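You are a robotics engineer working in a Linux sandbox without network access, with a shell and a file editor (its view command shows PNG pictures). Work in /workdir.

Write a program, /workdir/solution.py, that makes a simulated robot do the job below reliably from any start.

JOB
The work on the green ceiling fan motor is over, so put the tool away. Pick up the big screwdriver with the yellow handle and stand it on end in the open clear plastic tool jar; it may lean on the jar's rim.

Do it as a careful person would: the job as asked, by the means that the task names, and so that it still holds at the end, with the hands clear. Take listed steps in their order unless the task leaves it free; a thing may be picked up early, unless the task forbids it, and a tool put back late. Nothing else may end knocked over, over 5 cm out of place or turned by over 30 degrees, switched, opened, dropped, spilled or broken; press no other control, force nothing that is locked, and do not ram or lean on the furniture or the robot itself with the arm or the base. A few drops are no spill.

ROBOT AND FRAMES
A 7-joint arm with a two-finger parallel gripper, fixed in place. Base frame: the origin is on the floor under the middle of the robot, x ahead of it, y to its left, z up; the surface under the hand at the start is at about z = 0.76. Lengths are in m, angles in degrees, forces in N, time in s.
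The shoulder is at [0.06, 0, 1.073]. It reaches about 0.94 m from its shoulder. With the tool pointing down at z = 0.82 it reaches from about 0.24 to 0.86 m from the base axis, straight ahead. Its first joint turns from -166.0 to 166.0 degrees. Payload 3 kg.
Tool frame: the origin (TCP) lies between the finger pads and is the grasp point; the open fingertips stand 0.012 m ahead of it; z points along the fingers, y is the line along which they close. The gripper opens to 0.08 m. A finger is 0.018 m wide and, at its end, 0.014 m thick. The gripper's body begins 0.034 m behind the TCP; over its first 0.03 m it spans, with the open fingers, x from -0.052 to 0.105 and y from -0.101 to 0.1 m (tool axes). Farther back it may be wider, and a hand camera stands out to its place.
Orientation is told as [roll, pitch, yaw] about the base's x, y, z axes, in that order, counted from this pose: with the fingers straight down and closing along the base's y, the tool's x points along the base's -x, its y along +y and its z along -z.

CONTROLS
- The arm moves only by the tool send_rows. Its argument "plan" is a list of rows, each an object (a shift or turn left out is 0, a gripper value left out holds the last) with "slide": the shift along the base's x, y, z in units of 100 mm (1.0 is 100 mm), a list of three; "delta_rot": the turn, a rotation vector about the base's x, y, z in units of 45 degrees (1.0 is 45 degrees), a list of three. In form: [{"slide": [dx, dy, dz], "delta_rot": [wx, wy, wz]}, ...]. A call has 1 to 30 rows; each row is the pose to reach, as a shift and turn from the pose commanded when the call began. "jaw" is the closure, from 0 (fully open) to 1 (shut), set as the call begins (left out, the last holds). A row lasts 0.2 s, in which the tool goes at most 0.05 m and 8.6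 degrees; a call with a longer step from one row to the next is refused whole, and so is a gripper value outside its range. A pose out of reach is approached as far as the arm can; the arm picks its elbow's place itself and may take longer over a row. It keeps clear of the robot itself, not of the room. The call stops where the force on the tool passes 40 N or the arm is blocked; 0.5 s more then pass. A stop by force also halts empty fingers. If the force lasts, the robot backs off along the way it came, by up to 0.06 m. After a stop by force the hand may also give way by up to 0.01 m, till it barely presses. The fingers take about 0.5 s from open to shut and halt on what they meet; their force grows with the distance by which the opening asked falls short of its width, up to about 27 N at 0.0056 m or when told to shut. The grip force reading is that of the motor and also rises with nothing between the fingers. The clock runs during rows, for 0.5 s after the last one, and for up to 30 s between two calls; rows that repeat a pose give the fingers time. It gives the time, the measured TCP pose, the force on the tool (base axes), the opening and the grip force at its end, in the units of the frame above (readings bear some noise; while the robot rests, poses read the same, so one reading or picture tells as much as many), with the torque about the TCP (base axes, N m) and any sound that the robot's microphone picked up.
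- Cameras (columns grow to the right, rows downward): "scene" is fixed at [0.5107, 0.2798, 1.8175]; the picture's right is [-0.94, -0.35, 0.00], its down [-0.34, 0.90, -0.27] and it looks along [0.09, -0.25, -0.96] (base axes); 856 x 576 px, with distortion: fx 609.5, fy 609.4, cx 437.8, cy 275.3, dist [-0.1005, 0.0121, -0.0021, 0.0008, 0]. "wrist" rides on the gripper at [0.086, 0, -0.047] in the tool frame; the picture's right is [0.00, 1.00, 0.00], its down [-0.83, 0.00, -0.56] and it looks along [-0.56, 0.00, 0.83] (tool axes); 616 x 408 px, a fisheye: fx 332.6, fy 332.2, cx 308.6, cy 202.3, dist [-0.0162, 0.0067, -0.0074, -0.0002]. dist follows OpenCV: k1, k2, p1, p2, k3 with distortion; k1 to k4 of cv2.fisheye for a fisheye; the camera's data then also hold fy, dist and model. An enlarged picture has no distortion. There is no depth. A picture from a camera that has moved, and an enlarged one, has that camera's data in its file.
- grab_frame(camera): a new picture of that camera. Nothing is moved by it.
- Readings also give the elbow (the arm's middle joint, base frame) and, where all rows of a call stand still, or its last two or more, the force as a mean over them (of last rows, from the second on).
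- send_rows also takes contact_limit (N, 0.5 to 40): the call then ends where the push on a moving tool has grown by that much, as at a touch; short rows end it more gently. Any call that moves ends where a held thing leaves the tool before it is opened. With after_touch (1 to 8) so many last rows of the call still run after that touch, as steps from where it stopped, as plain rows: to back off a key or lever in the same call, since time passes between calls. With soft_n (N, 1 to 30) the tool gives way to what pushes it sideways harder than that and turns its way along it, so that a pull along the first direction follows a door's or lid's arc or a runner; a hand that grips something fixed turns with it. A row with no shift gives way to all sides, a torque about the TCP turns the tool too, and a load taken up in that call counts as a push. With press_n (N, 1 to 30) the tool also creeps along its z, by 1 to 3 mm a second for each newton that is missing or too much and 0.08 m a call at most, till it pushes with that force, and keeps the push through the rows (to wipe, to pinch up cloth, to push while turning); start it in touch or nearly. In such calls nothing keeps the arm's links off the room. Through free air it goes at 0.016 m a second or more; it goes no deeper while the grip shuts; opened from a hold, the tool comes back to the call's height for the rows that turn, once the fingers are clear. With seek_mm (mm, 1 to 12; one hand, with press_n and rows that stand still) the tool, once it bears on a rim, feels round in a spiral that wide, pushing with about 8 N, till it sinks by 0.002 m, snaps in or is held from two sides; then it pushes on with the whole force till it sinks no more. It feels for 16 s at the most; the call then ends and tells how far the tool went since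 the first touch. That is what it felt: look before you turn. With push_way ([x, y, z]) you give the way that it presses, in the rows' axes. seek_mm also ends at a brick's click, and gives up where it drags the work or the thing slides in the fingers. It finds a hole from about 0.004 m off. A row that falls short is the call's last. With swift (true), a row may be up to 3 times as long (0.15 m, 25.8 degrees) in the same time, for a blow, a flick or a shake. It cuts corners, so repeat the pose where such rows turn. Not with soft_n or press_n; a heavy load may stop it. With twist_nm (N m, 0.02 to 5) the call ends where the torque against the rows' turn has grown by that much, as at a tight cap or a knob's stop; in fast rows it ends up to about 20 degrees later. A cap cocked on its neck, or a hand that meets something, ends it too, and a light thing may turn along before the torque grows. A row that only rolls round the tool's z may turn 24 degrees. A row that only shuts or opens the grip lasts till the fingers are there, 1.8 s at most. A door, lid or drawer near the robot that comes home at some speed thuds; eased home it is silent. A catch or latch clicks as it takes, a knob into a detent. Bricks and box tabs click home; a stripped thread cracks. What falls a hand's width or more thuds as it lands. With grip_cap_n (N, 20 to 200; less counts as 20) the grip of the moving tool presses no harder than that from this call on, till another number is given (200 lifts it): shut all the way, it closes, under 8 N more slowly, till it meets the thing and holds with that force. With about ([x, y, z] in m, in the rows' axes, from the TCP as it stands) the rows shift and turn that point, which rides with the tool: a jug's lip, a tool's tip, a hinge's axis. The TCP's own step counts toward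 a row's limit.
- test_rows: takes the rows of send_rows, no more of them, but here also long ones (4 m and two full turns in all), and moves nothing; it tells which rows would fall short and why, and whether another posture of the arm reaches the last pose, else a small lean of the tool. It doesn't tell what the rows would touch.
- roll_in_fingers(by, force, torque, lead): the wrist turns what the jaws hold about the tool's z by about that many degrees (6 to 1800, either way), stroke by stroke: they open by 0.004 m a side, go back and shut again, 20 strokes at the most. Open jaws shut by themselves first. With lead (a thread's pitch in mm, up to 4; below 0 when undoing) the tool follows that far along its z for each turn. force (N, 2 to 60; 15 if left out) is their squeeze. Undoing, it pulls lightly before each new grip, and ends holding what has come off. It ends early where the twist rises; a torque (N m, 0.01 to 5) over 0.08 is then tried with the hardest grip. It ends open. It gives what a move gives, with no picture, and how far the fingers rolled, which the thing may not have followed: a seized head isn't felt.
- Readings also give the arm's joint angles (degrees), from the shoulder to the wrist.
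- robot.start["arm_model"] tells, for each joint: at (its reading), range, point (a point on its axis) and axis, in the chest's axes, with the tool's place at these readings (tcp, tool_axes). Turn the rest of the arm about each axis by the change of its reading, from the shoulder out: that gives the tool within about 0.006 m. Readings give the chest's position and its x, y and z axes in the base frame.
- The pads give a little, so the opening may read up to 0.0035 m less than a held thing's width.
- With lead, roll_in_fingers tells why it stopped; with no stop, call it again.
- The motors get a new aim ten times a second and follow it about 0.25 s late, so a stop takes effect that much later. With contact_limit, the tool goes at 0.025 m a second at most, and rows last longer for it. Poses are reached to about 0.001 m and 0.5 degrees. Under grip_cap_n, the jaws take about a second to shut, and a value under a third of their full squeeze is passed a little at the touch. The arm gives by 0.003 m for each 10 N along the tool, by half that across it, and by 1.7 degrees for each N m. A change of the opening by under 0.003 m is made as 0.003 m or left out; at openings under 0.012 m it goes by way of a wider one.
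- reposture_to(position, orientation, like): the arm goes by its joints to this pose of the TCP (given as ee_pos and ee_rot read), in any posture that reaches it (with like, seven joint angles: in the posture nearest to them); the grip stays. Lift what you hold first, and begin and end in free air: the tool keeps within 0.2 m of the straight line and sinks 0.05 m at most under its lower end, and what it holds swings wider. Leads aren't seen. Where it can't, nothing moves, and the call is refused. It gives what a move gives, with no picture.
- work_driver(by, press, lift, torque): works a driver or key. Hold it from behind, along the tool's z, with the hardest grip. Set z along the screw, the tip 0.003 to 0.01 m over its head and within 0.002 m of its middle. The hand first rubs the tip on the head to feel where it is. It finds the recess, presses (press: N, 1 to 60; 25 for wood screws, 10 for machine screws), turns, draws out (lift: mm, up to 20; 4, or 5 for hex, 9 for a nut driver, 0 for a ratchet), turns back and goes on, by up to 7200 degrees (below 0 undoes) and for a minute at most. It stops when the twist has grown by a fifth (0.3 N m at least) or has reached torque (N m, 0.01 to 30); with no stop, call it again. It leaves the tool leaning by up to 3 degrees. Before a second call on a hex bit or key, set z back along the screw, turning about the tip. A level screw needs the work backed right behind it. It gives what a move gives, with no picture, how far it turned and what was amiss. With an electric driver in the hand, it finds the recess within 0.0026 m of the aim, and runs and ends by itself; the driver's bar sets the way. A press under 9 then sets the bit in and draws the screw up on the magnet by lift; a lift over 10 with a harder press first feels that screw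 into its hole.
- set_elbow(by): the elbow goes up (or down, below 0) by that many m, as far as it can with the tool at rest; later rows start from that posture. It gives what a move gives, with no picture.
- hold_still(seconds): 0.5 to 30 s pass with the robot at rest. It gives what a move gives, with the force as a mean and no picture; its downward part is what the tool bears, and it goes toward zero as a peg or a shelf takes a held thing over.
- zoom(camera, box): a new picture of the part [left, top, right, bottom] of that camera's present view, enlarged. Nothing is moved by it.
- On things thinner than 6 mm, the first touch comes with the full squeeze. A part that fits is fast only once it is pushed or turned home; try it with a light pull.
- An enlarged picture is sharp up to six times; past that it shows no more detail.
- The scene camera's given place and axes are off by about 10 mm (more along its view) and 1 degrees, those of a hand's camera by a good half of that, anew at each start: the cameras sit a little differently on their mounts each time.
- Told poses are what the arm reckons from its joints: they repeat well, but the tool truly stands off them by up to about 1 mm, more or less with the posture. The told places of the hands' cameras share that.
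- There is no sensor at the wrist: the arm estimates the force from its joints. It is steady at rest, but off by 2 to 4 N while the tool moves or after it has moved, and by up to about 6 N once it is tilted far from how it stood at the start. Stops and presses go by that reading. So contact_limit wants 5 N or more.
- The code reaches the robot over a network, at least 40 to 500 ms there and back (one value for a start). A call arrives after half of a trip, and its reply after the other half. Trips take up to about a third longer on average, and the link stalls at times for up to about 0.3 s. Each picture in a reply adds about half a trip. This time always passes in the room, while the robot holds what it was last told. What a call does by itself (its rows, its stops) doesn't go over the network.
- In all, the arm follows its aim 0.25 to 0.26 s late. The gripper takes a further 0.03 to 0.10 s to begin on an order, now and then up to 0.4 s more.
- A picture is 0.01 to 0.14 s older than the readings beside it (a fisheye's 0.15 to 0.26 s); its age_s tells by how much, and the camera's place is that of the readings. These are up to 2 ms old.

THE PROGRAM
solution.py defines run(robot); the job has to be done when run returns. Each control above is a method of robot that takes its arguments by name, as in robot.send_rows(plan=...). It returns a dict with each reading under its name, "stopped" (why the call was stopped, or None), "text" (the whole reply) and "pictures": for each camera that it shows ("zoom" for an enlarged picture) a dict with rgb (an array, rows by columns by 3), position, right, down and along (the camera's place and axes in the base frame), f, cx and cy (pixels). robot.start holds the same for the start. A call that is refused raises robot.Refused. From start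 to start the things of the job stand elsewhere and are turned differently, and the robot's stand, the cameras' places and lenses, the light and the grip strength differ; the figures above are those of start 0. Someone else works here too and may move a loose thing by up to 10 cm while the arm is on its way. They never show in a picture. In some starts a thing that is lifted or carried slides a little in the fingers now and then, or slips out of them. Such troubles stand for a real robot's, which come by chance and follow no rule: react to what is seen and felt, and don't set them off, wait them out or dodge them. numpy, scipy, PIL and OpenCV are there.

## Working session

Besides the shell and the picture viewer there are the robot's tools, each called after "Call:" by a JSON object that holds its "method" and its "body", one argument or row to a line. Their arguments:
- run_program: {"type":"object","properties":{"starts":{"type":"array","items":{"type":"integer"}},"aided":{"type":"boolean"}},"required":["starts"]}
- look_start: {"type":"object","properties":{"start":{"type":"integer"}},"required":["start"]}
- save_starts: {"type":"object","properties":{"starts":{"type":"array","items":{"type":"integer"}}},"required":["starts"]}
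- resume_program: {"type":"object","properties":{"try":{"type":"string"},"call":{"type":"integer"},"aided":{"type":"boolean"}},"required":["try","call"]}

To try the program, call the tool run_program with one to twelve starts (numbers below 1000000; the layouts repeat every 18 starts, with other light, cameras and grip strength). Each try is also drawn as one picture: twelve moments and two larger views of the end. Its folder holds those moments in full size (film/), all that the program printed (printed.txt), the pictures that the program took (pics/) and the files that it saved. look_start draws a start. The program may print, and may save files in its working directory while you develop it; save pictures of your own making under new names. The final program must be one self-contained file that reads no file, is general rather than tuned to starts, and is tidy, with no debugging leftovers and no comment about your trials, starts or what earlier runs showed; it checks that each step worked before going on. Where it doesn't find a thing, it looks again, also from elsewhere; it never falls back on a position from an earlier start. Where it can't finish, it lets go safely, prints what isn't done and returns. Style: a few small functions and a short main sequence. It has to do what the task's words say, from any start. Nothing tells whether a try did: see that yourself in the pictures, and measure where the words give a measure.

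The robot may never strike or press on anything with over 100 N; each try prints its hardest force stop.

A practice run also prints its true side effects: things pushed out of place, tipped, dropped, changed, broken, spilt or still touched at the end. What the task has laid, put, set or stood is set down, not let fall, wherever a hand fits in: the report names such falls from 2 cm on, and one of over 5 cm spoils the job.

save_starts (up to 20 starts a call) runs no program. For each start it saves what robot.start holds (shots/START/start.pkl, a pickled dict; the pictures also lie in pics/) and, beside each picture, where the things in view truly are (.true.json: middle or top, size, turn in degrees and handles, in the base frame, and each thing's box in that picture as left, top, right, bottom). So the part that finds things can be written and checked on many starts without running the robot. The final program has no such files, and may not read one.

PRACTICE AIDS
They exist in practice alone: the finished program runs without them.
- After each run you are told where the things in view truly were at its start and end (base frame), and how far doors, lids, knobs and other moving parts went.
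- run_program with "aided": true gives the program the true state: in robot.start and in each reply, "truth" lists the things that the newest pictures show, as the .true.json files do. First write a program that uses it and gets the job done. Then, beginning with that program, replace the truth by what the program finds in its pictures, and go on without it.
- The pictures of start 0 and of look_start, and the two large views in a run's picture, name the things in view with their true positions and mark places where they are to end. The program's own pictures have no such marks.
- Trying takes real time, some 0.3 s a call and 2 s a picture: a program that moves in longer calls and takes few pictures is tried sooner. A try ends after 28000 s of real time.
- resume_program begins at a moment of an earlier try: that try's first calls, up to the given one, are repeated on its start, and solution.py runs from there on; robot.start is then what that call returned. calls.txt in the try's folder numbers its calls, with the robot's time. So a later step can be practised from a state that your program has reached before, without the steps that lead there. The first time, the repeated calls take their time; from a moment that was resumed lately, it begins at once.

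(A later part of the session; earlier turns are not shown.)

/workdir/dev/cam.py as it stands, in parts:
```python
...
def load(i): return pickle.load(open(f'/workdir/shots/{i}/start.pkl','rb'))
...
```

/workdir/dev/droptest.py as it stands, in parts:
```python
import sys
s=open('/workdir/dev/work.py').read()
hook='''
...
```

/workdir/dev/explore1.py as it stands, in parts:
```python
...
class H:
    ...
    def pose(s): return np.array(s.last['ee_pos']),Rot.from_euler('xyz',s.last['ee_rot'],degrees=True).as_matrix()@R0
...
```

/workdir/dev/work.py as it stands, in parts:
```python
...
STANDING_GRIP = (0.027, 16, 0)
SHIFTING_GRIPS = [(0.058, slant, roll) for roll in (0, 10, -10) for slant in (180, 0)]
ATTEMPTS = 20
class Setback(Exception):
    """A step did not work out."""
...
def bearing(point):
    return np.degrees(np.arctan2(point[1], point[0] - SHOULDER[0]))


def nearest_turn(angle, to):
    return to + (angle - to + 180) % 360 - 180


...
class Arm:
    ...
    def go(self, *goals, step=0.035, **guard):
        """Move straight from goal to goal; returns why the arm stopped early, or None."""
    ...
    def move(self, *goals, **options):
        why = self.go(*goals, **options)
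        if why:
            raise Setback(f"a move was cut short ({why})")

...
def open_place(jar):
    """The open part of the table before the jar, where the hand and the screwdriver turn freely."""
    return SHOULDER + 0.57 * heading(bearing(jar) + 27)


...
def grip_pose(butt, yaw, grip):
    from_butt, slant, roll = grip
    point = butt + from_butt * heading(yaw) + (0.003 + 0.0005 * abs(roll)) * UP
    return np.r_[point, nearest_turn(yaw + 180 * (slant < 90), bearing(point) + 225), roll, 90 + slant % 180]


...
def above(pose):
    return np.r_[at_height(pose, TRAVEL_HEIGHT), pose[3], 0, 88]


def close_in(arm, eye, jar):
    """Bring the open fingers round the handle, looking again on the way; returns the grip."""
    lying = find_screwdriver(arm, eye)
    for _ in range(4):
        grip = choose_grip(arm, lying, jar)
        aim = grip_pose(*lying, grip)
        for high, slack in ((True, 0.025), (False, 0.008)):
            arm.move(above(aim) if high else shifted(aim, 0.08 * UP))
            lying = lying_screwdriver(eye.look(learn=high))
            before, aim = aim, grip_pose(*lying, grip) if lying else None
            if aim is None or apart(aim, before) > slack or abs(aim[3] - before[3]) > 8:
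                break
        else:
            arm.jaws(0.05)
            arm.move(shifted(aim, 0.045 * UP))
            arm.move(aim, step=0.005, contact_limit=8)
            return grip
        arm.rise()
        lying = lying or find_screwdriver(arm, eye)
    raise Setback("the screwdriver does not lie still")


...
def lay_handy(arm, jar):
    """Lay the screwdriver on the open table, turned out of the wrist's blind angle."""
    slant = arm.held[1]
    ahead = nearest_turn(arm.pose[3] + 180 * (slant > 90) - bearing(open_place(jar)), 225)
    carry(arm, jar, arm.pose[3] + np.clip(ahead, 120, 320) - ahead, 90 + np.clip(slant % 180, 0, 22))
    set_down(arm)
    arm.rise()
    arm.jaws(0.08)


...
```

Call:
{"method": "run_program", "body": {
  "starts": [0,1,3,4,6,7,8,11]
}}

```text
start 0: the program ran to its end; ended at 101 s after 89 calls; force stops 0; side effects: blade screw was pushed out of place; blade screw was pushed out of place; picture: runs/014_start0/film.png
truly, at the start (base frame, m): yellow screwdriver middle [0.596, 0.272, 0.772], turned -40.0 degrees; plastic jar middle [0.815, -0.033, 0.85], turned -90.0 degrees
truly, at the end (base frame, m): yellow screwdriver middle [0.897, 0.092, 0.777], turned -152.0 degrees; plastic jar middle [0.815, -0.033, 0.85], turned -90.0 degrees; cover screw middle [0.892, 0.208, 0.801], turned -90.0 degrees; small screwdriver middle [0.792, 0.148, 0.765], turned 64.0 degrees; cover screw middle [0.821, 0.337, 0.801], turned -90.0 degrees; green screwdriver middle [0.824, -0.031, 0.814], turned 103.0 degrees; small spanner middle [0.831, 0.085, 0.762], turned 138.0 degrees; big spanner middle [0.796, 0.047, 0.766], turned -177.0 degrees; green fan motor middle [0.893, 0.292, 0.79], turned -90.0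 degrees; terminal block middle [0.882, 0.36, 0.821], turned 154.0 degrees; cream wire middle [0.935, 0.336, 0.832]; centre punch middle [0.81, -0.035, 0.802], turned 104.0 degrees; ring spanner middle [0.884, 0.091, 0.767], turned -62.0 degrees; hex screw middle [0.897, 0.182, 0.764], turned 145.0 degrees; hex screw middle [0.931, 0.173, 0.764], turned 55.0 degrees; old bearing middle [0.781, -0.025, 0.769], turned -90.0 degrees
truly, parts that move: green motor shaft turns from 0 (shut) to 360 (open) degrees: -0 at the start, -0 to -0 on the way, -0 at the end; blue pliers handle turns from 0 (shut) to 32 (open) degrees: 0 at the start, 0 to 0 on the way, 0 at the end; red pliers handle turns from 0 (shut) to 32 (open) degrees: -0 at the start, -0 to -0 on the way, -0 at the end
TEST DROP at 0.17
Setback: test drop
Setback: the screwdriver is out of reach
Setback: the screwdriver is out of reach
Setback: the screwdriver is out of reach
Not done: the screwdriver does not stand in the jar.

start 1: the program ran to its end; ended at 136 s after 71 calls; force stops 0; side effects: none; picture: runs/014_start1/film.png
truly, at the start (base frame, m): yellow screwdriver middle [0.508, 0.385, 0.772], turned -160.0 degrees; plastic jar middle [0.815, 0.067, 0.85], turned -90.0 degrees
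truly, at the end (base frame, m): yellow screwdriver middle [0.822, 0.062, 0.876], turned 71.0 degrees; plastic jar middle [0.816, 0.067, 0.85], turned -90.0 degrees; small screwdriver middle [0.792, 0.248, 0.765], turned 64.0 degrees; green screwdriver middle [0.825, 0.069, 0.814], turned 103.0 degrees; cover screw middle [0.892, 0.308, 0.801], turned -90.0 degrees; big spanner middle [0.796, 0.147, 0.766], turned -177.0 degrees; centre punch middle [0.81, 0.065, 0.802], turned 104.0 degrees; brown wire middle [0.885, 0.416, 0.828]; small spanner middle [0.831, 0.185, 0.762], turned 138.0 degrees; yellow wire middle [0.893, 0.417, 0.828]; blue pliers middle [0.671, 0.072, 0.766], turned -159.0 degrees; blue pliers handle middle [0.686, 0.06, 0.766], turned to 0.0 degrees (shut 0.0, open 32.0); old bearing middle [0.782, 0.075, 0.769], turned -90.0 degrees; ring spanner middle [0.884, 0.191, 0.767], turned -62.0 degrees; green motor shaft middle [0.893, 0.392, 0.794], turned to -0.0 degrees (shut 0.0, open 360.0); hex screw middle [0.897, 0.282, 0.764], turned 145.0 degrees
truly, parts that move: blue pliers handle turns from 0 (shut) to 32 (open) degrees: 0 at the start, 0 to 0 on the way, 0 at the end; green motor shaft turns from 0 (shut) to 360 (open) degrees: -0 at the start, -0 to -0 on the way, -0 at the end; red pliers handle turns from 0 (shut) to 32 (open) degrees: -0 at the start, -0 to -0 on the way, -0 at the end
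Setback: a move was cut short (stopped in row 10: the held thing left the tool; the commanded pose is now the measured one)
The screwdriver stands in the jar.

start 3: the program ran to its end; ended at 132 s after 77 calls; force stops 0; side effects: none; picture: runs/014_start3/film.png
truly, at the start (base frame, m): yellow screwdriver middle [0.697, 0.404, 0.772], turned -65.0 degrees; plastic jar middle [0.865, 0.067, 0.85], turned -90.0 degrees
truly, at the end (base frame, m): yellow screwdriver middle [0.867, 0.063, 0.876], turned 64.0 degrees; plastic jar middle [0.866, 0.067, 0.85], turned -90.0 degrees; small screwdriver middle [0.842, 0.248, 0.765], turned 64.0 degrees; cover screw middle [0.942, 0.308, 0.801], turned -90.0 degrees; green screwdriver middle [0.875, 0.069, 0.814], turned 103.0 degrees; brown wire middle [0.935, 0.416, 0.828]; big spanner middle [0.846, 0.147, 0.766], turned -177.0 degrees; yellow wire middle [0.943, 0.417, 0.828]; centre punch middle [0.86, 0.065, 0.802], turned 104.0 degrees; small spanner middle [0.881, 0.185, 0.762], turned 138.0 degrees; cover screw middle [0.871, 0.437, 0.801], turned -90.0 degrees; ring spanner middle [0.934, 0.191, 0.767], turned -62.0 degrees; green motor shaft middle [0.943, 0.392, 0.794], turned to -0.0 degrees (shut 0.0, open 360.0); blue pliers middle [0.721, 0.072, 0.766], turned -158.0 degrees; green fan motor middle [0.943, 0.392, 0.79], turned -90.0 degrees; old bearing middle [0.832, 0.075, 0.769], turned -90.0 degrees
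truly, parts that move: green motor shaft turns from 0 (shut) to 360 (open) degrees: -0 at the start, -0 to -0 on the way, -0 at the end; blue pliers handle turns from 0 (shut) to 32 (open) degrees: 0 at the start, 0 to 0 on the way, -0 at the end; red pliers handle turns from 0 (shut) to 32 (open) degrees: -0 at the start, -0 to -0 on the way, -0 at the end
TEST DROP at 0.17
Setback: test drop
The screwdriver stands in the jar.

start 4: the program ran to its end; ended at 120 s after 74 calls; force stops 0; side effects: none; picture: runs/014_start4/film.png
truly, at the start (base frame, m): yellow screwdriver middle [0.529, 0.31, 0.772], turned -141.0 degrees; plastic jar middle [0.815, 0.067, 0.85], turned -90.0 degrees
truly, at the end (base frame, m): yellow screwdriver middle [0.819, 0.063, 0.874], turned 66.0 degrees; plastic jar middle [0.816, 0.067, 0.85], turned -90.0 degrees; small screwdriver middle [0.792, 0.248, 0.765], turned 64.0 degrees; green screwdriver middle [0.825, 0.07, 0.814], turned 103.0 degrees; cover screw middle [0.892, 0.308, 0.801], turned -90.0 degrees; centre punch middle [0.81, 0.065, 0.802], turned 104.0 degrees; big spanner middle [0.796, 0.147, 0.766], turned -177.0 degrees; brown wire middle [0.885, 0.416, 0.828]; small spanner middle [0.831, 0.185, 0.762], turned 138.0 degrees; cover screw middle [0.821, 0.437, 0.801], turned -90.0 degrees; ring spanner middle [0.884, 0.191, 0.767], turned -62.0 degrees; blue pliers middle [0.671, 0.072, 0.766], turned -159.0 degrees; old bearing middle [0.782, 0.075, 0.769], turned -90.0 degrees; green motor shaft middle [0.893, 0.392, 0.794], turned to -0.0 degrees (shut 0.0, open 360.0); hex screw middle [0.897, 0.282, 0.764], turned 145.0 degrees; green wire middle [0.929, 0.426, 0.831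]
truly, parts that move: blue pliers handle turns from 0 (shut) to 32 (open) degrees: 0 at the start, 0 to 0 on the way, 0 at the end; green motor shaft turns from 0 (shut) to 360 (open) degrees: -0 at the start, -0 to -0 on the way, -0 at the end; red pliers handle turns from 0 (shut) to 32 (open) degrees: -0 at the start, -0 to -0 on the way, -0 at the end
TEST DROP at 0.25
Setback: test drop
The screwdriver stands in the jar.

start 6: the program ran to its end; ended at 166 s after 97 calls; force stops 0; side effects: none; picture: runs/014_start6/film.png
truly, at the start (base frame, m): yellow screwdriver middle [0.611, 0.368, 0.772], turned -71.0 degrees; plastic jar middle [0.865, 0.067, 0.85], turned -90.0 degrees
truly, at the end (base frame, m): yellow screwdriver middle [0.87, 0.063, 0.875], turned 68.0 degrees; plastic jar middle [0.866, 0.067, 0.85], turned -90.0 degrees; green screwdriver middle [0.875, 0.069, 0.814], turned 103.0 degrees; small screwdriver middle [0.842, 0.248, 0.765], turned 64.0 degrees; centre punch middle [0.86, 0.065, 0.802], turned 104.0 degrees; big spanner middle [0.846, 0.147, 0.766], turned -177.0 degrees; small spanner middle [0.881, 0.185, 0.762], turned 138.0 degrees; ring spanner middle [0.934, 0.191, 0.767], turned -62.0 degrees; cover screw middle [0.871, 0.437, 0.801], turned -90.0 degrees; old bearing middle [0.832, 0.075, 0.769], turned -90.0 degrees; blue pliers middle [0.721, 0.072, 0.766], turned -159.0 degrees; hex screw middle [0.947, 0.282, 0.764], turned 145.0 degrees; green motor shaft middle [0.943, 0.392, 0.794], turned to -0.0 degrees (shut 0.0, open 360.0); blue pliers handle middle [0.736, 0.06, 0.766], turned to 0.0 degrees (shut 0.0, open 32.0); green fan motor middle [0.943, 0.392, 0.79], turned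 -90.0 degrees; hex screw middle [0.962, 0.263, 0.764], turned 45.0 degrees
truly, parts that move: green motor shaft turns from 0 (shut) to 360 (open) degrees: -0 at the start, -0 to -0 on the way, -0 at the end; blue pliers handle turns from 0 (shut) to 32 (open) degrees: 0 at the start, 0 to 0 on the way, 0 at the end; red pliers handle turns from 0 (shut) to 32 (open) degrees: -0 at the start, -0 to -0 on the way, -0 at the end
Setback: a move was cut short (stopped in row 6: the held thing left the tool; the commanded pose is now the measured one)
Setback: a move was cut short (stopped in row 15: the held thing left the tool; the commanded pose is now the measured one)
The screwdriver stands in the jar.

start 7: the program ran to its end; ended at 123 s after 87 calls; force stops 0; side effects: none; picture: runs/014_start7/film.png
truly, at the start (base frame, m): yellow screwdriver middle [0.643, 0.348, 0.772], turned -43.0 degrees; plastic jar middle [0.865, 0.017, 0.85], turned -90.0 degrees
truly, at the end (base frame, m): yellow screwdriver middle [0.749, 0.395, 0.772], turned -102.0 degrees; plastic jar middle [0.865, 0.017, 0.85], turned -90.0 degrees; small screwdriver middle [0.842, 0.198, 0.765], turned 64.0 degrees; green screwdriver middle [0.874, 0.019, 0.814], turned 103.0 degrees; cover screw middle [0.942, 0.258, 0.801], turned -90.0 degrees; big spanner middle [0.846, 0.097, 0.766], turned -177.0 degrees; centre punch middle [0.86, 0.015, 0.802], turned 104.0 degrees; brown wire middle [0.935, 0.366, 0.828]; small spanner middle [0.881, 0.135, 0.762], turned 138.0 degrees; cover screw middle [0.871, 0.387, 0.801], turned -90.0 degrees; ring spanner middle [0.934, 0.141, 0.767], turned -62.0 degrees; blue pliers middle [0.721, 0.022, 0.766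], turned -159.0 degrees; old bearing middle [0.831, 0.025, 0.769], turned -90.0 degrees; green motor shaft middle [0.943, 0.342, 0.794], turned to -0.0 degrees (shut 0.0, open 360.0); hex screw middle [0.947, 0.232, 0.764], turned 145.0 degrees; blue pliers handle middle [0.736, 0.01, 0.766], turned to 0.0 degrees (shut 0.0, open 32.0)
truly, parts that move: blue pliers handle turns from 0 (shut) to 32 (open) degrees: 0 at the start, 0 to 0 on the way, 0 at the end; green motor shaft turns from 0 (shut) to 360 (open) degrees: -0 at the start, -0 to -0 on the way, -0 at the end; red pliers handle turns from 0 (shut) to 32 (open) degrees: -0 at the start, -0 to -0 on the way, -0 at the end
TEST DROP at 0.25
Setback: test drop
Setback: the screwdriver is out of reach
Setback: the screwdriver is out of reach
Setback: the screwdriver is out of reach
Not done: the screwdriver does not stand in the jar.

start 8: the program ran to its end; ended at 119 s after 75 calls; force stops 0; side effects: none; picture: runs/014_start8/film.png
truly, at the start (base frame, m): yellow screwdriver middle [0.535, 0.469, 0.772], turned 170.0 degrees; plastic jar middle [0.815, 0.067, 0.85], turned -90.0 degrees
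truly, at the end (base frame, m): yellow screwdriver middle [0.819, 0.063, 0.874], turned 66.0 degrees; plastic jar middle [0.816, 0.067, 0.85], turned -90.0 degrees; green screwdriver middle [0.825, 0.069, 0.814], turned 103.0 degrees; small screwdriver middle [0.792, 0.248, 0.765], turned 64.0 degrees; cover screw middle [0.892, 0.308, 0.801], turned -90.0 degrees; centre punch middle [0.81, 0.065, 0.802], turned 104.0 degrees; big spanner middle [0.796, 0.147, 0.766], turned -177.0 degrees; small spanner middle [0.831, 0.185, 0.762], turned 138.0 degrees; blue pliers middle [0.671, 0.072, 0.766], turned -159.0 degrees; cover screw middle [0.821, 0.437, 0.801], turned -90.0 degrees; ring spanner middle [0.884, 0.191, 0.767], turned -62.0 degrees; old bearing middle [0.782, 0.075, 0.769], turned -90.0 degrees; blue pliers handle middle [0.686, 0.06, 0.766], turned to 0.0 degrees (shut 0.0, open 32.0); hex screw middle [0.897, 0.282, 0.764], turned 145.0 degrees; wire connector middle [0.785, 0.045, 0.772], turned -90.0 degrees; green motor shaft middle [0.893, 0.392, 0.794], turned to -0.0 degrees (shut 0.0, open 360.0)
truly, parts that move: blue pliers handle turns from 0 (shut) to 32 (open) degrees: 0 at the start, 0 to 0 on the way, 0 at the end; green motor shaft turns from 0 (shut) to 360 (open) degrees: -0 at the start, -0 to -0 on the way, -0 at the end; red pliers handle turns from 0 (shut) to 32 (open) degrees: -0 at the start, -0 to -0 on the way, -0 at the end
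TEST DROP at 0.17
Setback: test drop
The screwdriver stands in the jar.

start 11: the program ran to its end; ended at 138 s after 74 calls; force stops 0; side effects: none; picture: runs/014_start11/film.png
truly, at the start (base frame, m): yellow screwdriver middle [0.546, 0.373, 0.772], turned -174.0 degrees; plastic jar middle [0.815, 0.067, 0.85], turned -90.0 degrees
truly, at the end (base frame, m): yellow screwdriver middle [0.817, 0.063, 0.875], turned 68.0 degrees; plastic jar middle [0.816, 0.067, 0.85], turned -90.0 degrees; green screwdriver middle [0.825, 0.069, 0.814], turned 103.0 degrees; small screwdriver middle [0.792, 0.248, 0.765], turned 64.0 degrees; cover screw middle [0.892, 0.308, 0.801], turned -90.0 degrees; centre punch middle [0.81, 0.065, 0.802], turned 104.0 degrees; big spanner middle [0.796, 0.147, 0.766], turned -177.0 degrees; small spanner middle [0.831, 0.185, 0.762], turned 138.0 degrees; brown wire middle [0.885, 0.416, 0.828]; blue pliers middle [0.671, 0.072, 0.766], turned -159.0 degrees; yellow wire middle [0.893, 0.417, 0.828]; old bearing middle [0.782, 0.075, 0.769], turned -90.0 degrees; cover screw middle [0.821, 0.437, 0.801], turned -90.0 degrees; ring spanner middle [0.884, 0.191, 0.767], turned -62.0 degrees; blue pliers handle middle [0.686, 0.06, 0.766], turned to 0.0 degrees (shut 0.0, open 32.0); wire connector middle [0.785, 0.045, 0.772], turned -90.0 degrees
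truly, parts that move: blue pliers handle turns from 0 (shut) to 32 (open) degrees: 0 at the start, 0 to 0 on the way, 0 at the end; green motor shaft turns from 0 (shut) to 360 (open) degrees: -0 at the start, -0 to -0 on the way, -0 at the end; red pliers handle turns from 0 (shut) to 32 (open) degrees: -0 at the start, -0 to -0 on the way, -0 at the end
TEST DROP at 0.17
Setback: test drop
The screwdriver stands in the jar.
```

```bash
cd /workdir && python3 - <<'P'
s=open('dev/work.py').read()
s=s.replace("SHIFTING_GRIPS = [(0.058, slant, roll) for roll in (0, 10, -10) for slant in (180, 0)]",
"SHIFTING_GRIPS = [(from_butt, slant, roll) for from_butt in (0.058, 0.088) for roll in (0, 10, -10)\n                  for slant in (180, 0, 160, -20)]")
s=s.replace("bearing(point) + 225), roll, 90 + slant % 180]","bearing(point) + 225), roll, (slant + 90) % 180]")
s=s.replace("90 + np.clip(slant % 180, 0, 22))","min((slant + 90) % 180, 112))")
s=s.replace("pose[3], 0, 88]","pose[3], pose[4], min(pose[5], 88)]")
open('dev/work.py','w').write(s)
P
cp dev/work.py solution.py; sed -n 28,60p runs/014_start7/calls.txt | cut -c1-110; python3 -c "
import pickle
s=pickle.load(open('/workdir/shots/0/start.pkl','rb'))
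print(s['arm_model'])"
```

```text
28 56.8 s send_rows
29 58.1 s send_rows
30 60.7 s send_rows
31 61.0 s grab_frame
32 64.3 s send_rows
33 64.6 s grab_frame
34 67.5 s send_rows
35 70.3 s send_rows
36 70.6 s grab_frame
37 71.8 s zoom
38 75.8 s send_rows
39 76.0 s grab_frame
40 76.5 s test_rows
41 76.8 s test_rows
42 77.0 s test_rows
43 77.3 s test_rows
44 77.6 s test_rows
45 77.8 s test_rows
46 78.1 s test_rows
47 79.1 s send_rows
48 81.0 s send_rows
49 81.3 s grab_frame
50 84.8 s send_rows
51 85.1 s grab_frame
52 87.2 s send_rows
53 89.9 s send_rows
54 90.2 s grab_frame
55 90.8 s zoom
56 94.7 s send_rows
57 95.0 s grab_frame
58 95.5 s test_rows
59 95.8 s test_rows
60 96.1 s test_rows
{'at': [25.28, -21.73, 2.91, 118.48, 1.08, 83.25, 27.81], 'range': [[-164.0, 164.0], [-99.0, 99.0], [-164.0, 164.0], [6.0, 174.0], [-164.0, 164.0], [-33.0, 179.0], [-209.0, 119.0]], 'point': [[0.06, 0.0, 0.0], [0.06, 0.0, 0.0], [-0.0458, -0.05, 0.2935], [0.0216, -0.0135, 0.3241], [0.3666, 0.1706, 0.3607], [0.3666, 0.1706, 0.3607], [0.4444, 0.2117, 0.2536]], 'axis': [[0.0, 0.0, 1.0], [-0.4271, 0.9042, 0.0], [-0.3347, -0.1581, 0.9289], [-0.4692, 0.8829, -0.0188], [0.8779, 0.464, -0.118], [-0.4673, 0.8841, -0.0001], [-0.0003, -0.0003, -1.0]], 'slides': [False, False, False, False, False, False, False], 'tcp': [0.4444, 0.2117, 0.1536], 'tool_axes': [[-1.0, -0.0009, 0.0003], [-0.0009, 1.0, -0.0003], [-0.0003, -0.0003, -1.0]]}
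```

Call:
{"method": "resume_program", "body": {
  "try": "014_start7",
  "call": 39
}}

```text
start 7: the program ran to its end; ended at 270 s after 192 calls; force stops 0; side effects: none; picture: runs/015_start7/film.png
truly, at the start (base frame, m): yellow screwdriver middle [0.643, 0.348, 0.772], turned -43.0 degrees; plastic jar middle [0.865, 0.017, 0.85], turned -90.0 degrees
truly, at the end (base frame, m): yellow screwdriver middle [0.565, 0.269, 0.772], turned -77.0 degrees; plastic jar middle [0.865, 0.017, 0.85], turned -90.0 degrees; cover screw middle [0.871, 0.387, 0.801], turned -90.0 degrees; small screwdriver middle [0.842, 0.198, 0.765], turned 64.0 degrees; blue pliers middle [0.721, 0.022, 0.766], turned -159.0 degrees; blue pliers handle middle [0.736, 0.01, 0.766], turned to 0.0 degrees (shut 0.0, open 32.0); brown wire middle [0.935, 0.366, 0.828]; big spanner middle [0.846, 0.097, 0.766], turned -177.0 degrees; small spanner middle [0.881, 0.135, 0.762], turned 138.0 degrees; yellow wire middle [0.943, 0.367, 0.828]; green motor shaft middle [0.943, 0.342, 0.794], turned to -0.0 degrees (shut 0.0, open 360.0); green fan motor middle [0.943, 0.342, 0.79], turned -90.0 degrees; cover screw middle [0.942, 0.258, 0.801], turned -90.0 degrees; red pliers middle [0.71, -0.03, 0.77], turned -179.0 degrees; terminal block middle [0.932, 0.41, 0.821], turned 154.0 degrees; hex screw middle [0.947, 0.232, 0.764], turned 145.0 degrees
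truly, parts that move: blue pliers handle turns from 0 (shut) to 32 (open) degrees: 0 at the start, 0 to 0 on the way, 0 at the end; green motor shaft turns from 0 (shut) to 360 (open) degrees: -0 at the start, -0 to -0 on the way, -0 at the end; red pliers handle turns from 0 (shut) to 32 (open) degrees: -0 at the start, -0 to -0 on the way, -0 at the end
Setback: the screwdriver is out of reach
Setback: a move was cut short (stopped in row 11: the force on the tool changed by as much as was asked; the commanded pose now lies on the row's line, as far along as the tool got)
Setback: the screwdriver is out of reach
Setback: a move was cut short (out of reach)
Setback: a move was cut short (out of reach)
Setback: a move was cut short (out of reach)
Setback: a move was cut short (out of reach)
Setback: a move was cut short (out of reach)
Setback: a move was cut short (out of reach)
Setback: a move was cut short (out of reach)
Setback: a move was cut short (out of reach)
Setback: a move was cut short (out of reach)
Setback: a move was cut short (out of reach)
Setback: a move was cut short (out of reach)
Setback: a move was cut short (out of reach)
Setback: a move was cut short (out of reach)
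Setback: a move was cut short (out of reach)
Setback: a move was cut short (out of reach)
Setback: a move was cut short (out of reach)
Setback: a move was cut short (out of reach)
Setback: a move was cut short (out of reach)
Not done: the screwdriver does not stand in the jar.
```

```bash
cd /workdir && grep -v "^mouth\|^seat\|^standing\|^spot" runs/015_start7/log.txt | head -90 | cut -c1-260
```

```text
go 80.6 [  0.7667   0.194    1.12   297.1486   0.      40.    ] [-0.0001  0.0001 -0.0005  0.1205 -0.1916 -0.3004] w 0.08 F [-1.8, 2.7, -0.1] q [-112.6, -49.8, 115.3, 76.6, -6.2, 66.3, -97.4] None
go 82.9 [  0.8227   0.098    1.04   297.2825   0.      40.    ] [-0.0002  0.0002 -0.0002 -0.0133 -0.1916 -0.3004] w 0.08 F [-2.0, 3.0, -1.6] q [-124.2, -56.2, 118.9, 78.1, -3.0, 53.5, -99.7] None
go 85.7 [  0.8434   0.058    1.04   297.2825   0.      40.    ] [ 0.0002  0.0002  0.0001  0.0636 -0.1278 -0.3002] w 0.08 F [-1.6, 3.3, -1.3] q [-129.7, -57.5, 119.9, 74.9, -1.9, 51.9, -102.5] None
go 90.8 [  0.5033   0.2665   1.18   296.9963   0.      85.    ] [-0.0002  0.0002  0.0005  0.1129  0.0996 -0.3   ] w 0.08 F [-0.3, 0.5, -1.8] q [-74.4, 20.4, 116.8, 110.6, -23.5, 81.3, -68.8] None
lying? 1.3333 0 [ 0.75    0.4115 77.2732 -1.0115]
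lying? 0.7808 0.57744265 [  0.7722   0.5108 257.3647  -0.7854]
grip (0.058, -20, -10) [  0.7595   0.4542   0.7804 437.3647 -10.      70.    ]
go 100.4 [  0.7595   0.4542   1.01   437.3647 -10.      70.    ] [-0.      0.0005 -0.0001  0.2212 -0.2549 -0.0334] w 0.08 F [-0.8, 0.6, 0.1] q [-1.1, 66.7, 66.5, 59.4, -57.9, 61.1, -207.8] None
lying? 1.258 0 [ 0.7541  0.4182 78.0385 -0.5667]
lying? 0.6139 0.5818455 [  0.775    0.5171 258.119   -0.4468]
go 103.2 [  0.7631   0.4603   0.8604 438.119  -10.      70.    ] [-0.0008  0.0004  0.0003  0.3128 -0.2353 -0.3376] w 0.08 F [-0.7, -0.2, 0.8] q [1.3, 78.2, 60.7, 58.3, -63.3, 49.9, -208.0] None
lying? 4.2017 0 [ 1.0321  0.2292 92.7606 -6.9042]
lying? 3.2904 0 [  1.0207   0.3534 279.6804 -17.6928]
lying? 1.1144 0 [ 0.7543  0.4173 78.2605 -0.3879]
lying? 0.4832 0.84786606 [  0.7748   0.5162 258.2507  -0.4069]
go 105.8 [  0.7631   0.4603   1.01   438.119  -10.      70.    ] [ 0.0001 -0.0006 -0.0003  0.3659 -0.1481 -0.23  ] w 0.08 F [-1.0, -0.1, 0.7] q [-0.2, 70.2, 70.8, 55.9, -62.3, 63.7, -208.9] None
SETBACK 105.8 the screwdriver is out of reach
jaws 113.8 0.08 0.08 0.0
go 119.2 [  0.5033   0.2665   1.18   296.9963   0.      60.    ] [ 0.0002  0.0004  0.0001  0.2033 -0.173  -0.1002] w 0.08 F [-0.5, 2.1, -1.0] q [-63.0, 14.1, 111.8, 108.5, -40.3, 91.1, -62.0] None
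go 123.6 [  0.7667   0.194    1.12   297.1486   0.      40.    ] [-0.      0.0012  0.0011  0.1441 -0.256  -0.2007] w 0.08 F [-3.0, 1.1, -1.5] q [-113.7, -48.0, 118.0, 76.3, -9.1, 66.8, -96.1] None
go 126.4 [  0.8225   0.0999   1.04   297.425    0.      40.    ] [ 0.0005  0.0007  0.0007 -0.0323 -0.256  -0.2007] w 0.08 F [-2.1, 3.4, -1.5] q [-125.9, -54.0, 122.3, 77.6, -7.2, 54.1, -97.7] None
go 129.2 [  0.8433   0.0599   1.04   297.425    0.      40.    ] [-0.0001  0.0003  0.0004 -0.1323 -0.256  -0.2007] w 0.08 F [-2.0, 3.7, -1.2] q [-131.1, -55.4, 123.1, 74.8, -6.0, 52.2, -100.6] None
go 135.3 [  0.5023   0.2682   1.18   297.2083   0.      85.    ] [ 0.0006  0.     -0.0003  0.2917  0.     -0.2   ] w 0.08 F [-1.3, 0.5, -1.6] q [-81.1, 16.5, 121.4, 110.9, -19.4, 79.8, -72.2] None
lying? 1.3385 0 [ 0.753   0.4177 78.0202 -0.7897]
lying? 0.8025 0.5736289 [  0.7741   0.5172 258.0195  -0.5425]
grip (0.058, -20, -10) [  0.762    0.4605   0.7804 438.0195 -10.      70.    ]
go 145.4 [  0.762    0.4605   1.01   438.0195 -10.      70.    ] [-0.      0.0005 -0.0004  0.4005 -0.0542 -0.2238] w 0.08 F [-0.8, -0.3, -0.9] q [0.2, 69.5, 69.7, 56.0, -61.1, 63.2, -209.0] None
lying? 1.3048 0 [ 0.7542  0.4176 77.9353 -0.5212]
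lying? 0.6352 0.57482505 [  0.7752   0.516  258.0654  -0.4089]
go 147.9 [  0.7632   0.4593   0.8604 438.0654 -10.      70.    ] [ 0.      0.     -0.0005  0.237  -0.0478 -0.3252] w 0.08 F [-0.6, 0.5, 0.8] q [1.1, 78.7, 61.5, 58.1, -64.1, 50.3, -207.9] None
lying? 1.1284 0 [ 0.7539  0.417  78.1143 -0.4786]
lying? 0.5284 0.8486209 [  0.7747   0.5159 258.1464  -0.4479]
jaws 149.6 0.05 0.05 0.0
go 151.0 [  0.7628   0.4592   0.8254 438.1464 -10.      70.    ] [ 0.0005  0.0002 -0.0009  0.1736 -0.0542 -0.2238] w 0.05 F [-0.7, 0.2, 0.3] q [1.9, 82.8, 61.8, 55.9, -66.8, 48.9, -208.1] None
go 154.1 [  0.7628   0.4592   0.7804 438.1464 -10.      70.    ] [ 0.0002 -0.0004  0.0011  0.2087  0.0396 -0.2177] w 0.05 F [-0.5, -0.9, 2.2] q [2.8, 89.7, 65.5, 51.5, -73.2, 48.8, -208.8] stopped in row 11: the force on the tool changed by as much as was aske
SETBACK 154.1 a move was cut short (stopped in row 11: the force on the tool changed by as much as was asked; the commanded pose now lies on the row's line, as far along as the tool got)
jaws 155.1 0.05 0.05 0.0
go 157.4 [  0.763    0.4588   1.01   438.3552  -9.9604  69.7823] [ 0.0001  0.0004 -0.0004 -0.0528 -0.0874 -0.1074] w 0.05 F [-0.6, 0.5, 0.0] q [-0.6, 71.2, 72.9, 55.9, -64.5, 64.6, -208.4] None
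jaws 158.6 0.08 0.08 0.1
go 164.0 [  0.5023   0.2682   1.18   297.2083   0.      60.    ] [ 0.0004  0.0002  0.0001 -0.0586 -0.0864 -0.2   ] w 0.08 F [-0.8, 2.1, -0.8] q [-59.9, 15.8, 109.9, 108.2, -41.7, 92.2, -60.7] None
go 167.9 [  0.7667   0.194    1.12   297.1486   0.      40.    ] [ 0.0002  0.0001 -0.0006 -0.4018 -0.1286 -0.0002] w 0.08 F [-2.2, 1.1, -0.9] q [-113.9, -48.5, 117.7, 76.0, -8.4, 67.1, -96.0] None
go 170.4 [  0.8225   0.0999   1.04   297.425    0.      40.    ] [ 0.0002  0.0007 -0.0006 -0.1784 -0.1283 -0.1002] w 0.08 F [0.0, 2.4, -1.2] q [-125.8, -54.2, 122.2, 77.6, -6.8, 54.1, -97.7] None
go 173.1 [  0.8433   0.0599   1.04   297.425    0.      40.    ] [ 0.      0.0005 -0.0005 -0.1784 -0.1283 -0.1002] w 0.08 F [-1.2, 3.6, -0.6] q [-131.1, -55.7, 122.9, 74.6, -5.5, 52.3, -100.6] None
go 177.9 [  0.5023   0.2682   1.18   297.2083   0.      85.    ] [ 0.0001  0.0008 -0.0004 -0.1174 -0.0996 -0.2   ] w 0.08 F [-0.6, 0.1, -1.3] q [-80.4, 16.5, 120.8, 110.6, -19.4, 80.0, -71.8] None
lying? 1.3082 0 [ 0.7529  0.4179 77.9514 -0.7663]
lying? 0.763 0.56780696 [  0.7739   0.517  258.0765  -0.5553]
grip (0.058, -20, -10) [  0.7619   0.4603   0.7804 438.0765 -10.      70.    ]
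go 187.8 [  0.7619   0.4603   1.01   438.0765 -10.      70.    ] [ 0.0004  0.0001 -0.0006  0.1313  0.0207  0.0863] w 0.08 F [-1.5, 0.6, 0.4] q [1.0, 68.0, 66.6, 55.9, -57.9, 62.4, -209.5] None
lying? 1.2107 0 [ 0.7542  0.4182 77.8878 -0.5404]
lying? 0.5695 0.591686 [  0.7752   0.5166 258.0945  -0.4198]
go 190.3 [  0.7632   0.4599   0.8604 438.0945 -10.      70.    ] [0.0002 0.0003 0.     0.0133 0.0207 0.0863] w 0.08 F [-1.1, 0.8, 1.2] q [1.6, 78.5, 61.0, 57.5, -63.5, 50.7, -207.9] None
lying? 1.1137 0 [ 0.7541  0.4169 78.1142 -0.4554]
lying? 0.5289 0.8207667 [  0.7749   0.5158 258.1757  -0.4455]
go 192.7 [  0.7632   0.4599   1.01   438.0945 -10.      70.    ] [ 0.0004  0.0002 -0.0002  0.0133  0.0207  0.0863] w 0.08 F [-0.6, 0.4, 0.1] q [0.7, 69.6, 69.5, 55.1, -61.0, 63.8, -209.1] None
SETBACK 192.7 the screwdriver is out of reach
jaws 200.6 0.08 0.08 0.1
go 206.0 [  0.5023   0.2682   1.18   297.2083   0.      60.    ] [ 0.0007  0.0003 -0.0004  0.0908 -0.1727 -0.3002] w 0.08 F [-0.7, 3.0, -2.2] q [-63.7, 13.2, 112.3, 108.5, -39.7, 90.7, -62.3] None
go 209.7 [  0.7667   0.194    1.12   297.1486   0.      40.    ] [-0.0002  0.     -0.001  -0.1018 -0.1286 -0.0002] w 0.08 F [-2.1, 2.2, -0.3] q [-114.0, -47.9, 118.3, 76.4, -9.2, 66.7, -95.8] None
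go 212.0 [  0.8225   0.0999   1.04   297.425    0.      40.    ] [ 0.0003  0.0003  0.0001 -0.225   0.      0.    ] w 0.08 F [-2.4, 1.5, 0.2] q [-126.0, -53.8, 122.7, 77.6, -7.4, 54.0, -97.3] None
go 214.8 [  0.8433   0.0599   1.04   297.425    0.      40.    ] [ 0.0001  0.0005 -0.0006 -0.225   0.      0.    ] w 0.08 F [-2.2, 3.2, -0.6] q [-131.3, -55.3, 123.4, 74.7, -6.1, 52.3, -100.2] None
go 219.8 [  0.5023   0.2682   1.18   297.2083   0.      85.    ] [-0.0001 -0.0004 -0.0001  0.1917  0.     -0.1   ] w 0.08 F [0.6, 0.4, -1.8] q [-81.7, 16.4, 121.9, 111.0, -19.1, 79.7, -72.3] None
lying? 1.2718 0 [ 0.7529  0.4177 77.8076 -0.8036]
lying? 0.7942 0.58221745 [  0.7743   0.517  257.8412  -0.5735]
grip (0.058, -20, -10) [  0.7621   0.4603   0.7804 437.8412 -10.      70.    ]
go 229.9 [  0.7621   0.4603   1.01   437.8412 -10.      70.    ] [-0.0002  0.0011 -0.0008  0.1012  0.1147  0.0922] w 0.08 F [-0.1, -0.3, -0.3] q [0.8, 68.9, 68.3, 55.5, -59.7, 63.2, -208.8] None
lying? 1.2381 0.003748417 [ 0.7538  0.4179 77.8321 -0.667 ]
lying? 0.6351 0.58784795 [  0.7749   0.5163 258.0336  -0.5259]
go 232.4 [  0.7628   0.4595   0.8604 438.0336 -10.      70.    ] [ 0.0003  0.0004 -0.0006 -0.0912  0.1147  0.0922] w 0.08 F [-1.2, 0.4, 0.8] q [1.1, 79.4, 62.6, 57.6, -65.5, 51.4, -207.2] None
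lying? 1.1092 0 [ 0.7534  0.4169 77.9801 -0.4554]
lying? 0.5067 0.8316002 [  0.7744   0.5158 258.0779  -0.4652]
jaws 234.1 0.05 0.05 0.0
go 235.4 [  0.7624   0.4591   0.8254 438.0779 -10.      70.    ] [-0.0001  0.0008 -0.0005 -0.1355  0.1147  0.0922] w 0.05 F [-0.4, 0.3, 0.6] q [2.3, 82.2, 60.8, 55.9, -65.8, 48.9, -207.7] None
go 238.4 [  0.7624   0.4591   0.7804 438.0779 -10.      70.    ] [ 0.0001  0.0002  0.0005 -0.201   0.2087  0.0981] w 0.0499 F [-1.3, 0.0, 3.2] q [4.0, 87.8, 61.7, 51.4, -69.0, 47.6, -208.8] None
jaws 240.1 0 0.0226 36.6
go 243.6 [  0.5075   0.3034   0.8224 508.2083   0.      70.    ] [  0.0406   0.0297  -0.0001 -45.1224 -10.2549  -0.0334] w 0.0226 F [-0.1, -0.1, -0.4] q [-42.9, 80.3, 73.8, 120.7, -89.3, 48.8, -208.8] None
SETBACK 243.6 a move was cut short (out of reach)
go 244.8 [  0.5075   0.3034   0.8224 508.2083   0.      70.    ] [  0.0406   0.0298  -0.0002 -45.1224 -10.2549  -0.0334] w 0.0226 F [-0.1, -0.1, -0.5] q [-42.9, 80.3, 73.8, 120.7, -89.3, 48.7, -208.8] None
SETBACK 244.8 a move was cut short (out of reach)
go 246.0 [  0.5075   0.3034   0.8224 508.2083   0.      70.    ] [  0.0406   0.0298  -0.0001 -45.1224 -10.2549  -0.0334] w 0.0226 F [-0.1, -0.2, -0.4] q [-42.9, 80.3, 73.8, 120.7, -89.3, 48.7, -208.8] None
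SETBACK 246.0 a move was cut short (out of reach)
go 247.2 [  0.5075   0.3034   0.8224 508.2083   0.      70.    ] [  0.0406   0.0298  -0.0002 -45.1224 -10.2549  -0.0334] w 0.0226 F [-0.1, -0.1, -0.4] q [-42.9, 80.3, 73.8, 120.7, -89.3, 48.7, -208.8] None
SETBACK 247.2 a move was cut short (out of reach)
go 248.4 [  0.5075   0.3034   0.8224 508.2083   0.      70.    ] [  0.0406   0.0298  -0.0002 -45.1224 -10.2549  -0.0334] w 0.0226 F [-0.1, -0.1, -0.5] q [-42.9, 80.3, 73.8, 120.7, -89.3, 48.7, -208.8] None
SETBACK 248.4 a move was cut short (out of reach)
go 249.6 [  0.5075   0.3034   0.8224 508.2083   0.      70.    ] [  0.0408   0.0298   0.0007 -45.1224 -10.2549  -0.0334] w 0.0226 F [-0.1, -0.1, -0.5] q [-42.9, 80.2, 73.9, 120.7, -89.2, 48.8, -208.8] None
SETBACK 249.6 a move was cut short (out of reach)
go 250.8 [  0.5075   0.3034   0.8224 508.2083   0.      70.    ] [  0.0408   0.0299   0.0007 -45.1224 -10.2549  -0.0334] w 0.0226 F [-0.2, -0.1, -0.5] q [-42.9, 80.2, 73.9, 120.7, -89.2, 48.8, -208.8] None
SETBACK 250.8 a move was cut short (out of reach)
go 252.0 [  0.5075   0.3034   0.8224 508.2083   0.      70.    ] [  0.0408   0.0298   0.0007 -45.1224 -10.2549  -0.0334] w 0.0226 F [-0.1, -0.1, -0.6] q [-42.9, 80.2, 73.9, 120.7, -89.2, 48.8, -208.8] None
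SETBACK 252.0 a move was cut short (out of reach)
```

View /workdir/runs/015_start7/film.png

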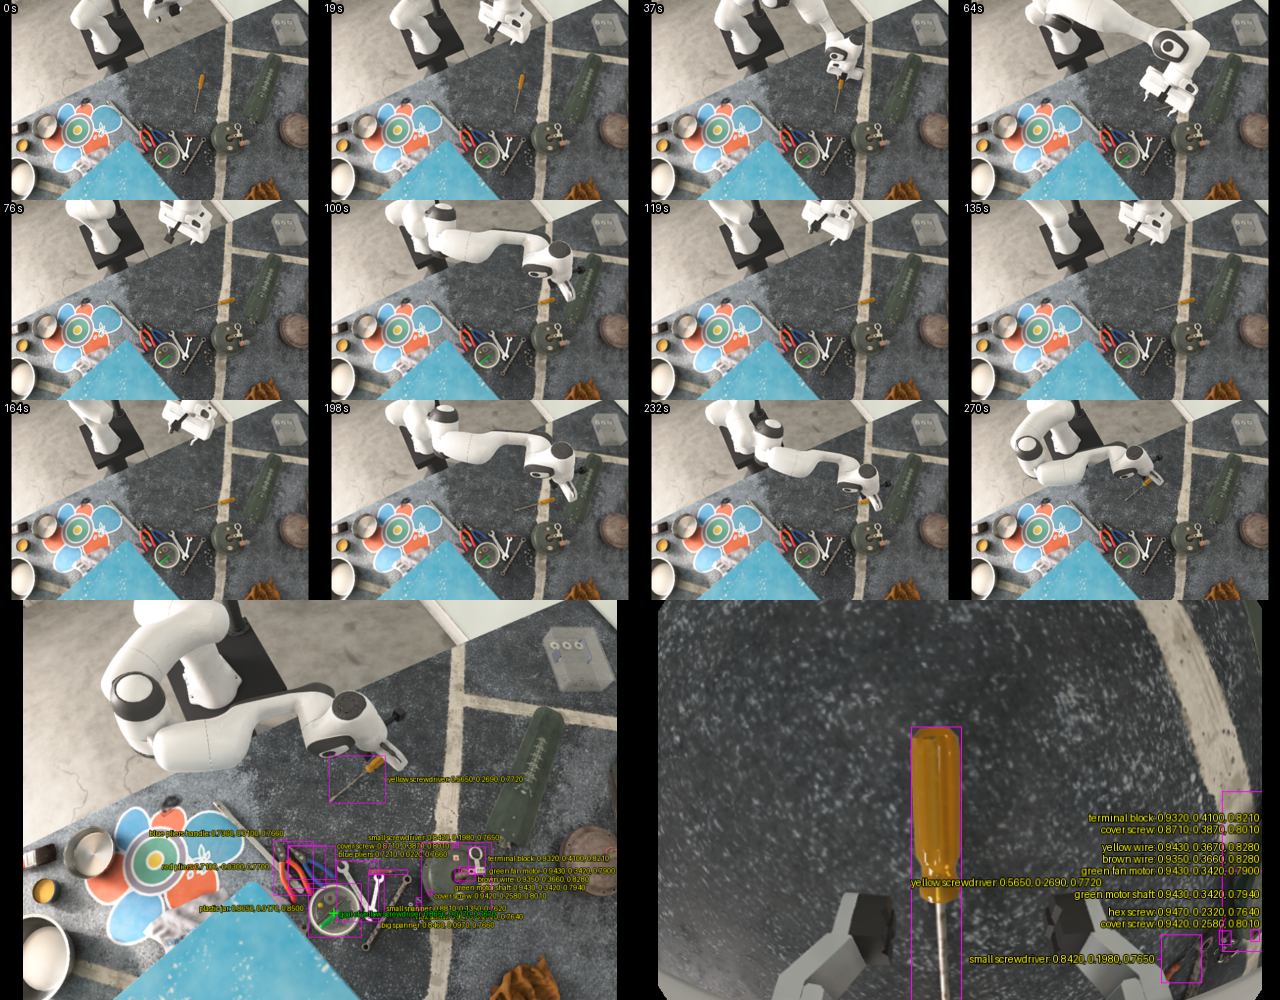

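```bash
cd /workdir && python3 - <<'P'
s=open('dev/work.py').read()
s=s.replace("for slant in (180, 0, 160, -20)]","for slant in (180, 0, 196, -20)]")
s=s.replace('''    ahead = nearest_turn(arm.pose[3] + 180 * (slant > 90) - bearing(open_place(jar)), 225)
''','''    ahead = arm.pose[3] - bearing(open_place(jar))
    if slant > 90:
        ahead = nearest_turn(ahead + 180, 225)
''')
s=s.replace('''            arm.move(aim, step=0.005, contact_limit=8)
''','''            if arm.go(aim, step=0.005, contact_limit=8) and arm.pose[2] > aim[2] + 0.004:
                raise Setback("the hand met something over the handle")
''')
open('dev/work.py','w').write(s)
P
cp dev/work.py solution.py
```

```text
(no output)
```

Call:
{"method": "resume_program", "body": {
  "try": "014_start7",
  "call": 39
}}

```text
start 7: the program ran to its end; ended at 363 s after 279 calls; force stops 0; side effects: none; picture: runs/016_start7/film.png
truly, at the start (base frame, m): yellow screwdriver middle [0.643, 0.348, 0.772], turned -43.0 degrees; plastic jar middle [0.865, 0.017, 0.85], turned -90.0 degrees
truly, at the end (base frame, m): yellow screwdriver middle [0.872, 0.012, 0.875], turned 69.0 degrees; plastic jar middle [0.866, 0.017, 0.85], turned -90.0 degrees; small screwdriver middle [0.842, 0.198, 0.765], turned 64.0 degrees; green screwdriver middle [0.875, 0.019, 0.814], turned 103.0 degrees; cover screw middle [0.942, 0.258, 0.801], turned -90.0 degrees; big spanner middle [0.846, 0.097, 0.766], turned -177.0 degrees; centre punch middle [0.86, 0.015, 0.802], turned 104.0 degrees; brown wire middle [0.935, 0.366, 0.828]; small spanner middle [0.881, 0.135, 0.762], turned 138.0 degrees; cover screw middle [0.871, 0.387, 0.801], turned -90.0 degrees; ring spanner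 middle [0.934, 0.141, 0.767], turned -62.0 degrees; blue pliers middle [0.721, 0.022, 0.766], turned -159.0 degrees; old bearing middle [0.832, 0.025, 0.769], turned -90.0 degrees; green motor shaft middle [0.943, 0.342, 0.794], turned to -0.0 degrees (shut 0.0, open 360.0); hex screw middle [0.947, 0.232, 0.764], turned 145.0 degrees; blue pliers handle middle [0.736, 0.01, 0.766], turned to 0.0 degrees (shut 0.0, open 32.0)
truly, parts that move: green motor shaft turns from 0 (shut) to 360 (open) degrees: -0 at the start, -0 to -0 on the way, -0 at the end; blue pliers handle turns from 0 (shut) to 32 (open) degrees: 0 at the start, 0 to 0 on the way, 0 at the end; red pliers handle turns from 0 (shut) to 32 (open) degrees: -0 at the start, -0 to -0 on the way, -0 at the end
Setback: the screwdriver is out of reach
Setback: the screwdriver is out of reach
Setback: the screwdriver is out of reach
Setback: the screwdriver is out of reach
The screwdriver stands in the jar.
```

```bash
cd /workdir && grep "^grip\|^SETBACK\|^jaws\|^held" runs/016_start7/log.txt | cut -c1-200; grep -A8 "^grip" runs/016_start7/log.txt | grep "^go" | cut -c1-220 | tail -12
```

```text
grip (0.058, -20, -10) [  0.7604   0.4554   0.7804 437.6332 -10.      70.    ]
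SETBACK 102.1 the screwdriver is out of reach
jaws 110.7 0.08 0.08 0.0
grip (0.058, -20, -10) [  0.7627   0.4611   0.7804 438.0539 -10.      70.    ]
SETBACK 149.5 the screwdriver is out of reach
jaws 157.5 0.08 0.08 0.1
grip (0.058, -20, -10) [  0.762    0.4602   0.7804 438.0731 -10.      70.    ]
SETBACK 192.0 the screwdriver is out of reach
jaws 199.7 0.08 0.08 0.0
grip (0.058, -20, -10) [  0.763    0.4613   0.7804 437.957  -10.      70.    ]
SETBACK 234.0 the screwdriver is out of reach
jaws 242.0 0.08 0.08 0.0
grip (0.058, -20, 0) [ 0.7628  0.4609  0.7754 78.3204  0.     70.    ]
jaws 276.0 0.05 0.05 0.1
jaws 281.6 0 0.0226 37.0
jaws 291.0 0.05 0.0505 0.0
jaws 294.5 0.08 0.08 0.1
grip (0.027, 16, 0) [  0.4823   0.3211   0.7754 148.0741   0.     106.    ]
jaws 301.4 0.05 0.05 0.0
jaws 307.0 0 0.0226 37.1
held [27.2368  0.7726 -3.8956 16.1493] from butt 27.2456 fill 0.9496
held [27.79   -0.632  -3.6351 16.0013] from butt 27.7154 fill 0.9642
held [27.6524 -0.5332 -3.5955 15.8713] from butt 27.5815 fill 0.9567
held [27.3202  0.1283 -3.2881 15.8471] from butt 27.1797 fill 0.954
held [27.7741 -0.2713 -3.4784 15.8385] from butt 27.669 fill 0.9625
held [27.5561 -0.147  -3.3306 15.9493] from butt 27.4105 fill 0.9598
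jaws 346.5 0.03 0.0305 0.1
jaws 347.5 0.042 0.0425 0.0
jaws 349.1 0.056 0.0565 0.0
jaws 350.3 0.08 0.08 0.0
jaws 355.3 0.08 0.08 0.1
go 143.5 [  0.7627   0.4611   1.01   438.0539 -10.      70.    ] [-0.0001  0.0004  0.0012  0.15   -0.2614  0.068 ] w 0.08 F [-1.3, 0.1, -1.3] q [0.4, 69.9, 70.4, 55.4, -62.2, 64.0, -208.6] None
go 146.8 [  0.7627   0.4602   0.8604 437.9974 -10.      70.    ] [ 0.0001  0.0002 -0.0001  0.2065 -0.2614  0.068 ] w 0.08 F [-1.0, 0.7, -0.2] q [0.5, 80.3, 64.5, 57.8, -67.9, 52.1, -206.9] None
go 186.8 [  0.762    0.4602   1.01   438.0731 -10.      70.    ] [ 0.0001  0.0001 -0.0001  0.2297 -0.1545 -0.1286] w 0.08 F [-0.5, 0.2, -0.3] q [0.1, 69.2, 69.2, 56.3, -60.7, 63.0, -208.9] None
go 189.3 [  0.7629   0.4603   0.8604 438.1835 -10.      70.    ] [ 0.0001  0.0009 -0.0006 -0.0336 -0.2419 -0.2362] w 0.08 F [-1.7, -0.6, 0.4] q [0.9, 79.8, 63.4, 57.7, -66.5, 51.3, -207.2] None
go 228.8 [  0.763    0.4613   1.01   437.957  -10.      70.    ] [-0.0002  0.0011  0.      0.1808 -0.0606 -0.1225] w 0.08 F [0.0, -0.5, 1.7] q [0.6, 70.0, 70.2, 55.1, -61.7, 63.8, -208.8] None
go 231.3 [  0.7629   0.4594   0.8604 438.0887 -10.      70.    ] [-0.      0.0007 -0.0005 -0.0509 -0.0606 -0.1225] w 0.08 F [-0.1, -0.5, 0.1] q [1.1, 79.0, 61.9, 58.0, -64.8, 50.7, -207.3] None
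go 268.9 [  0.6862   0.4042   1.06   142.6992   0.      74.4118] [-0.      0.0003 -0.0005  0.2734 -0.0962 -0.3118] w 0.08 F [0.3, 0.0, -0.8] q [-128.5, -58.4, 123.3, 45.0, 58.3, 101.8, 53.8] None
go 271.8 [ 0.7628  0.4609  1.01   78.3204  0.     70.    ] [-0.0003  0.0007  0.0002  0.1796  0.     -0.3   ] w 0.08 F [-0.8, -1.0, -1.3] q [-132.0, -69.6, 122.1, 35.7, 70.4, 79.7, 118.2] None
go 274.3 [ 0.7625  0.4596  0.8554 78.2964  0.     70.    ] [-0.0002  0.0007  0.0003  0.2689 -0.0938 -0.3   ] w 0.08 F [0.2, -1.0, 0.1] q [-129.1, -77.1, 128.6, 44.6, 72.0, 66.0, 110.9] None
go 296.9 [  0.4823   0.3211   1.01   148.0741   0.      88.    ] [ 0.0002 -0.0007 -0.0002  0.0224 -0.0999 -0.    ] w 0.08 F [0.0, -0.5, 0.2] q [-59.7, -20.3, 92.7, 125.1, 26.4, 57.7, 49.9] None
go 299.4 [  0.4819   0.3214   0.8554 148.1834   0.     106.    ] [-0.0003 -0.0012 -0.0001 -0.2834  0.      0.1   ] w 0.08 F [-0.3, 0.8, 0.6] q [-73.1, -39.4, 117.8, 132.7, 38.6, 30.1, 49.5] None
go 302.8 [  0.4826   0.3209   0.8204 147.8742   0.     106.    ] [-0.0002 -0.001  -0.0001  0.0258  0.      0.1   ] w 0.05 F [-1.7, 0.7, -1.0] q [-78.3, -42.3, 124.3, 131.5, 42.6, 26.7, 47.5] None
```

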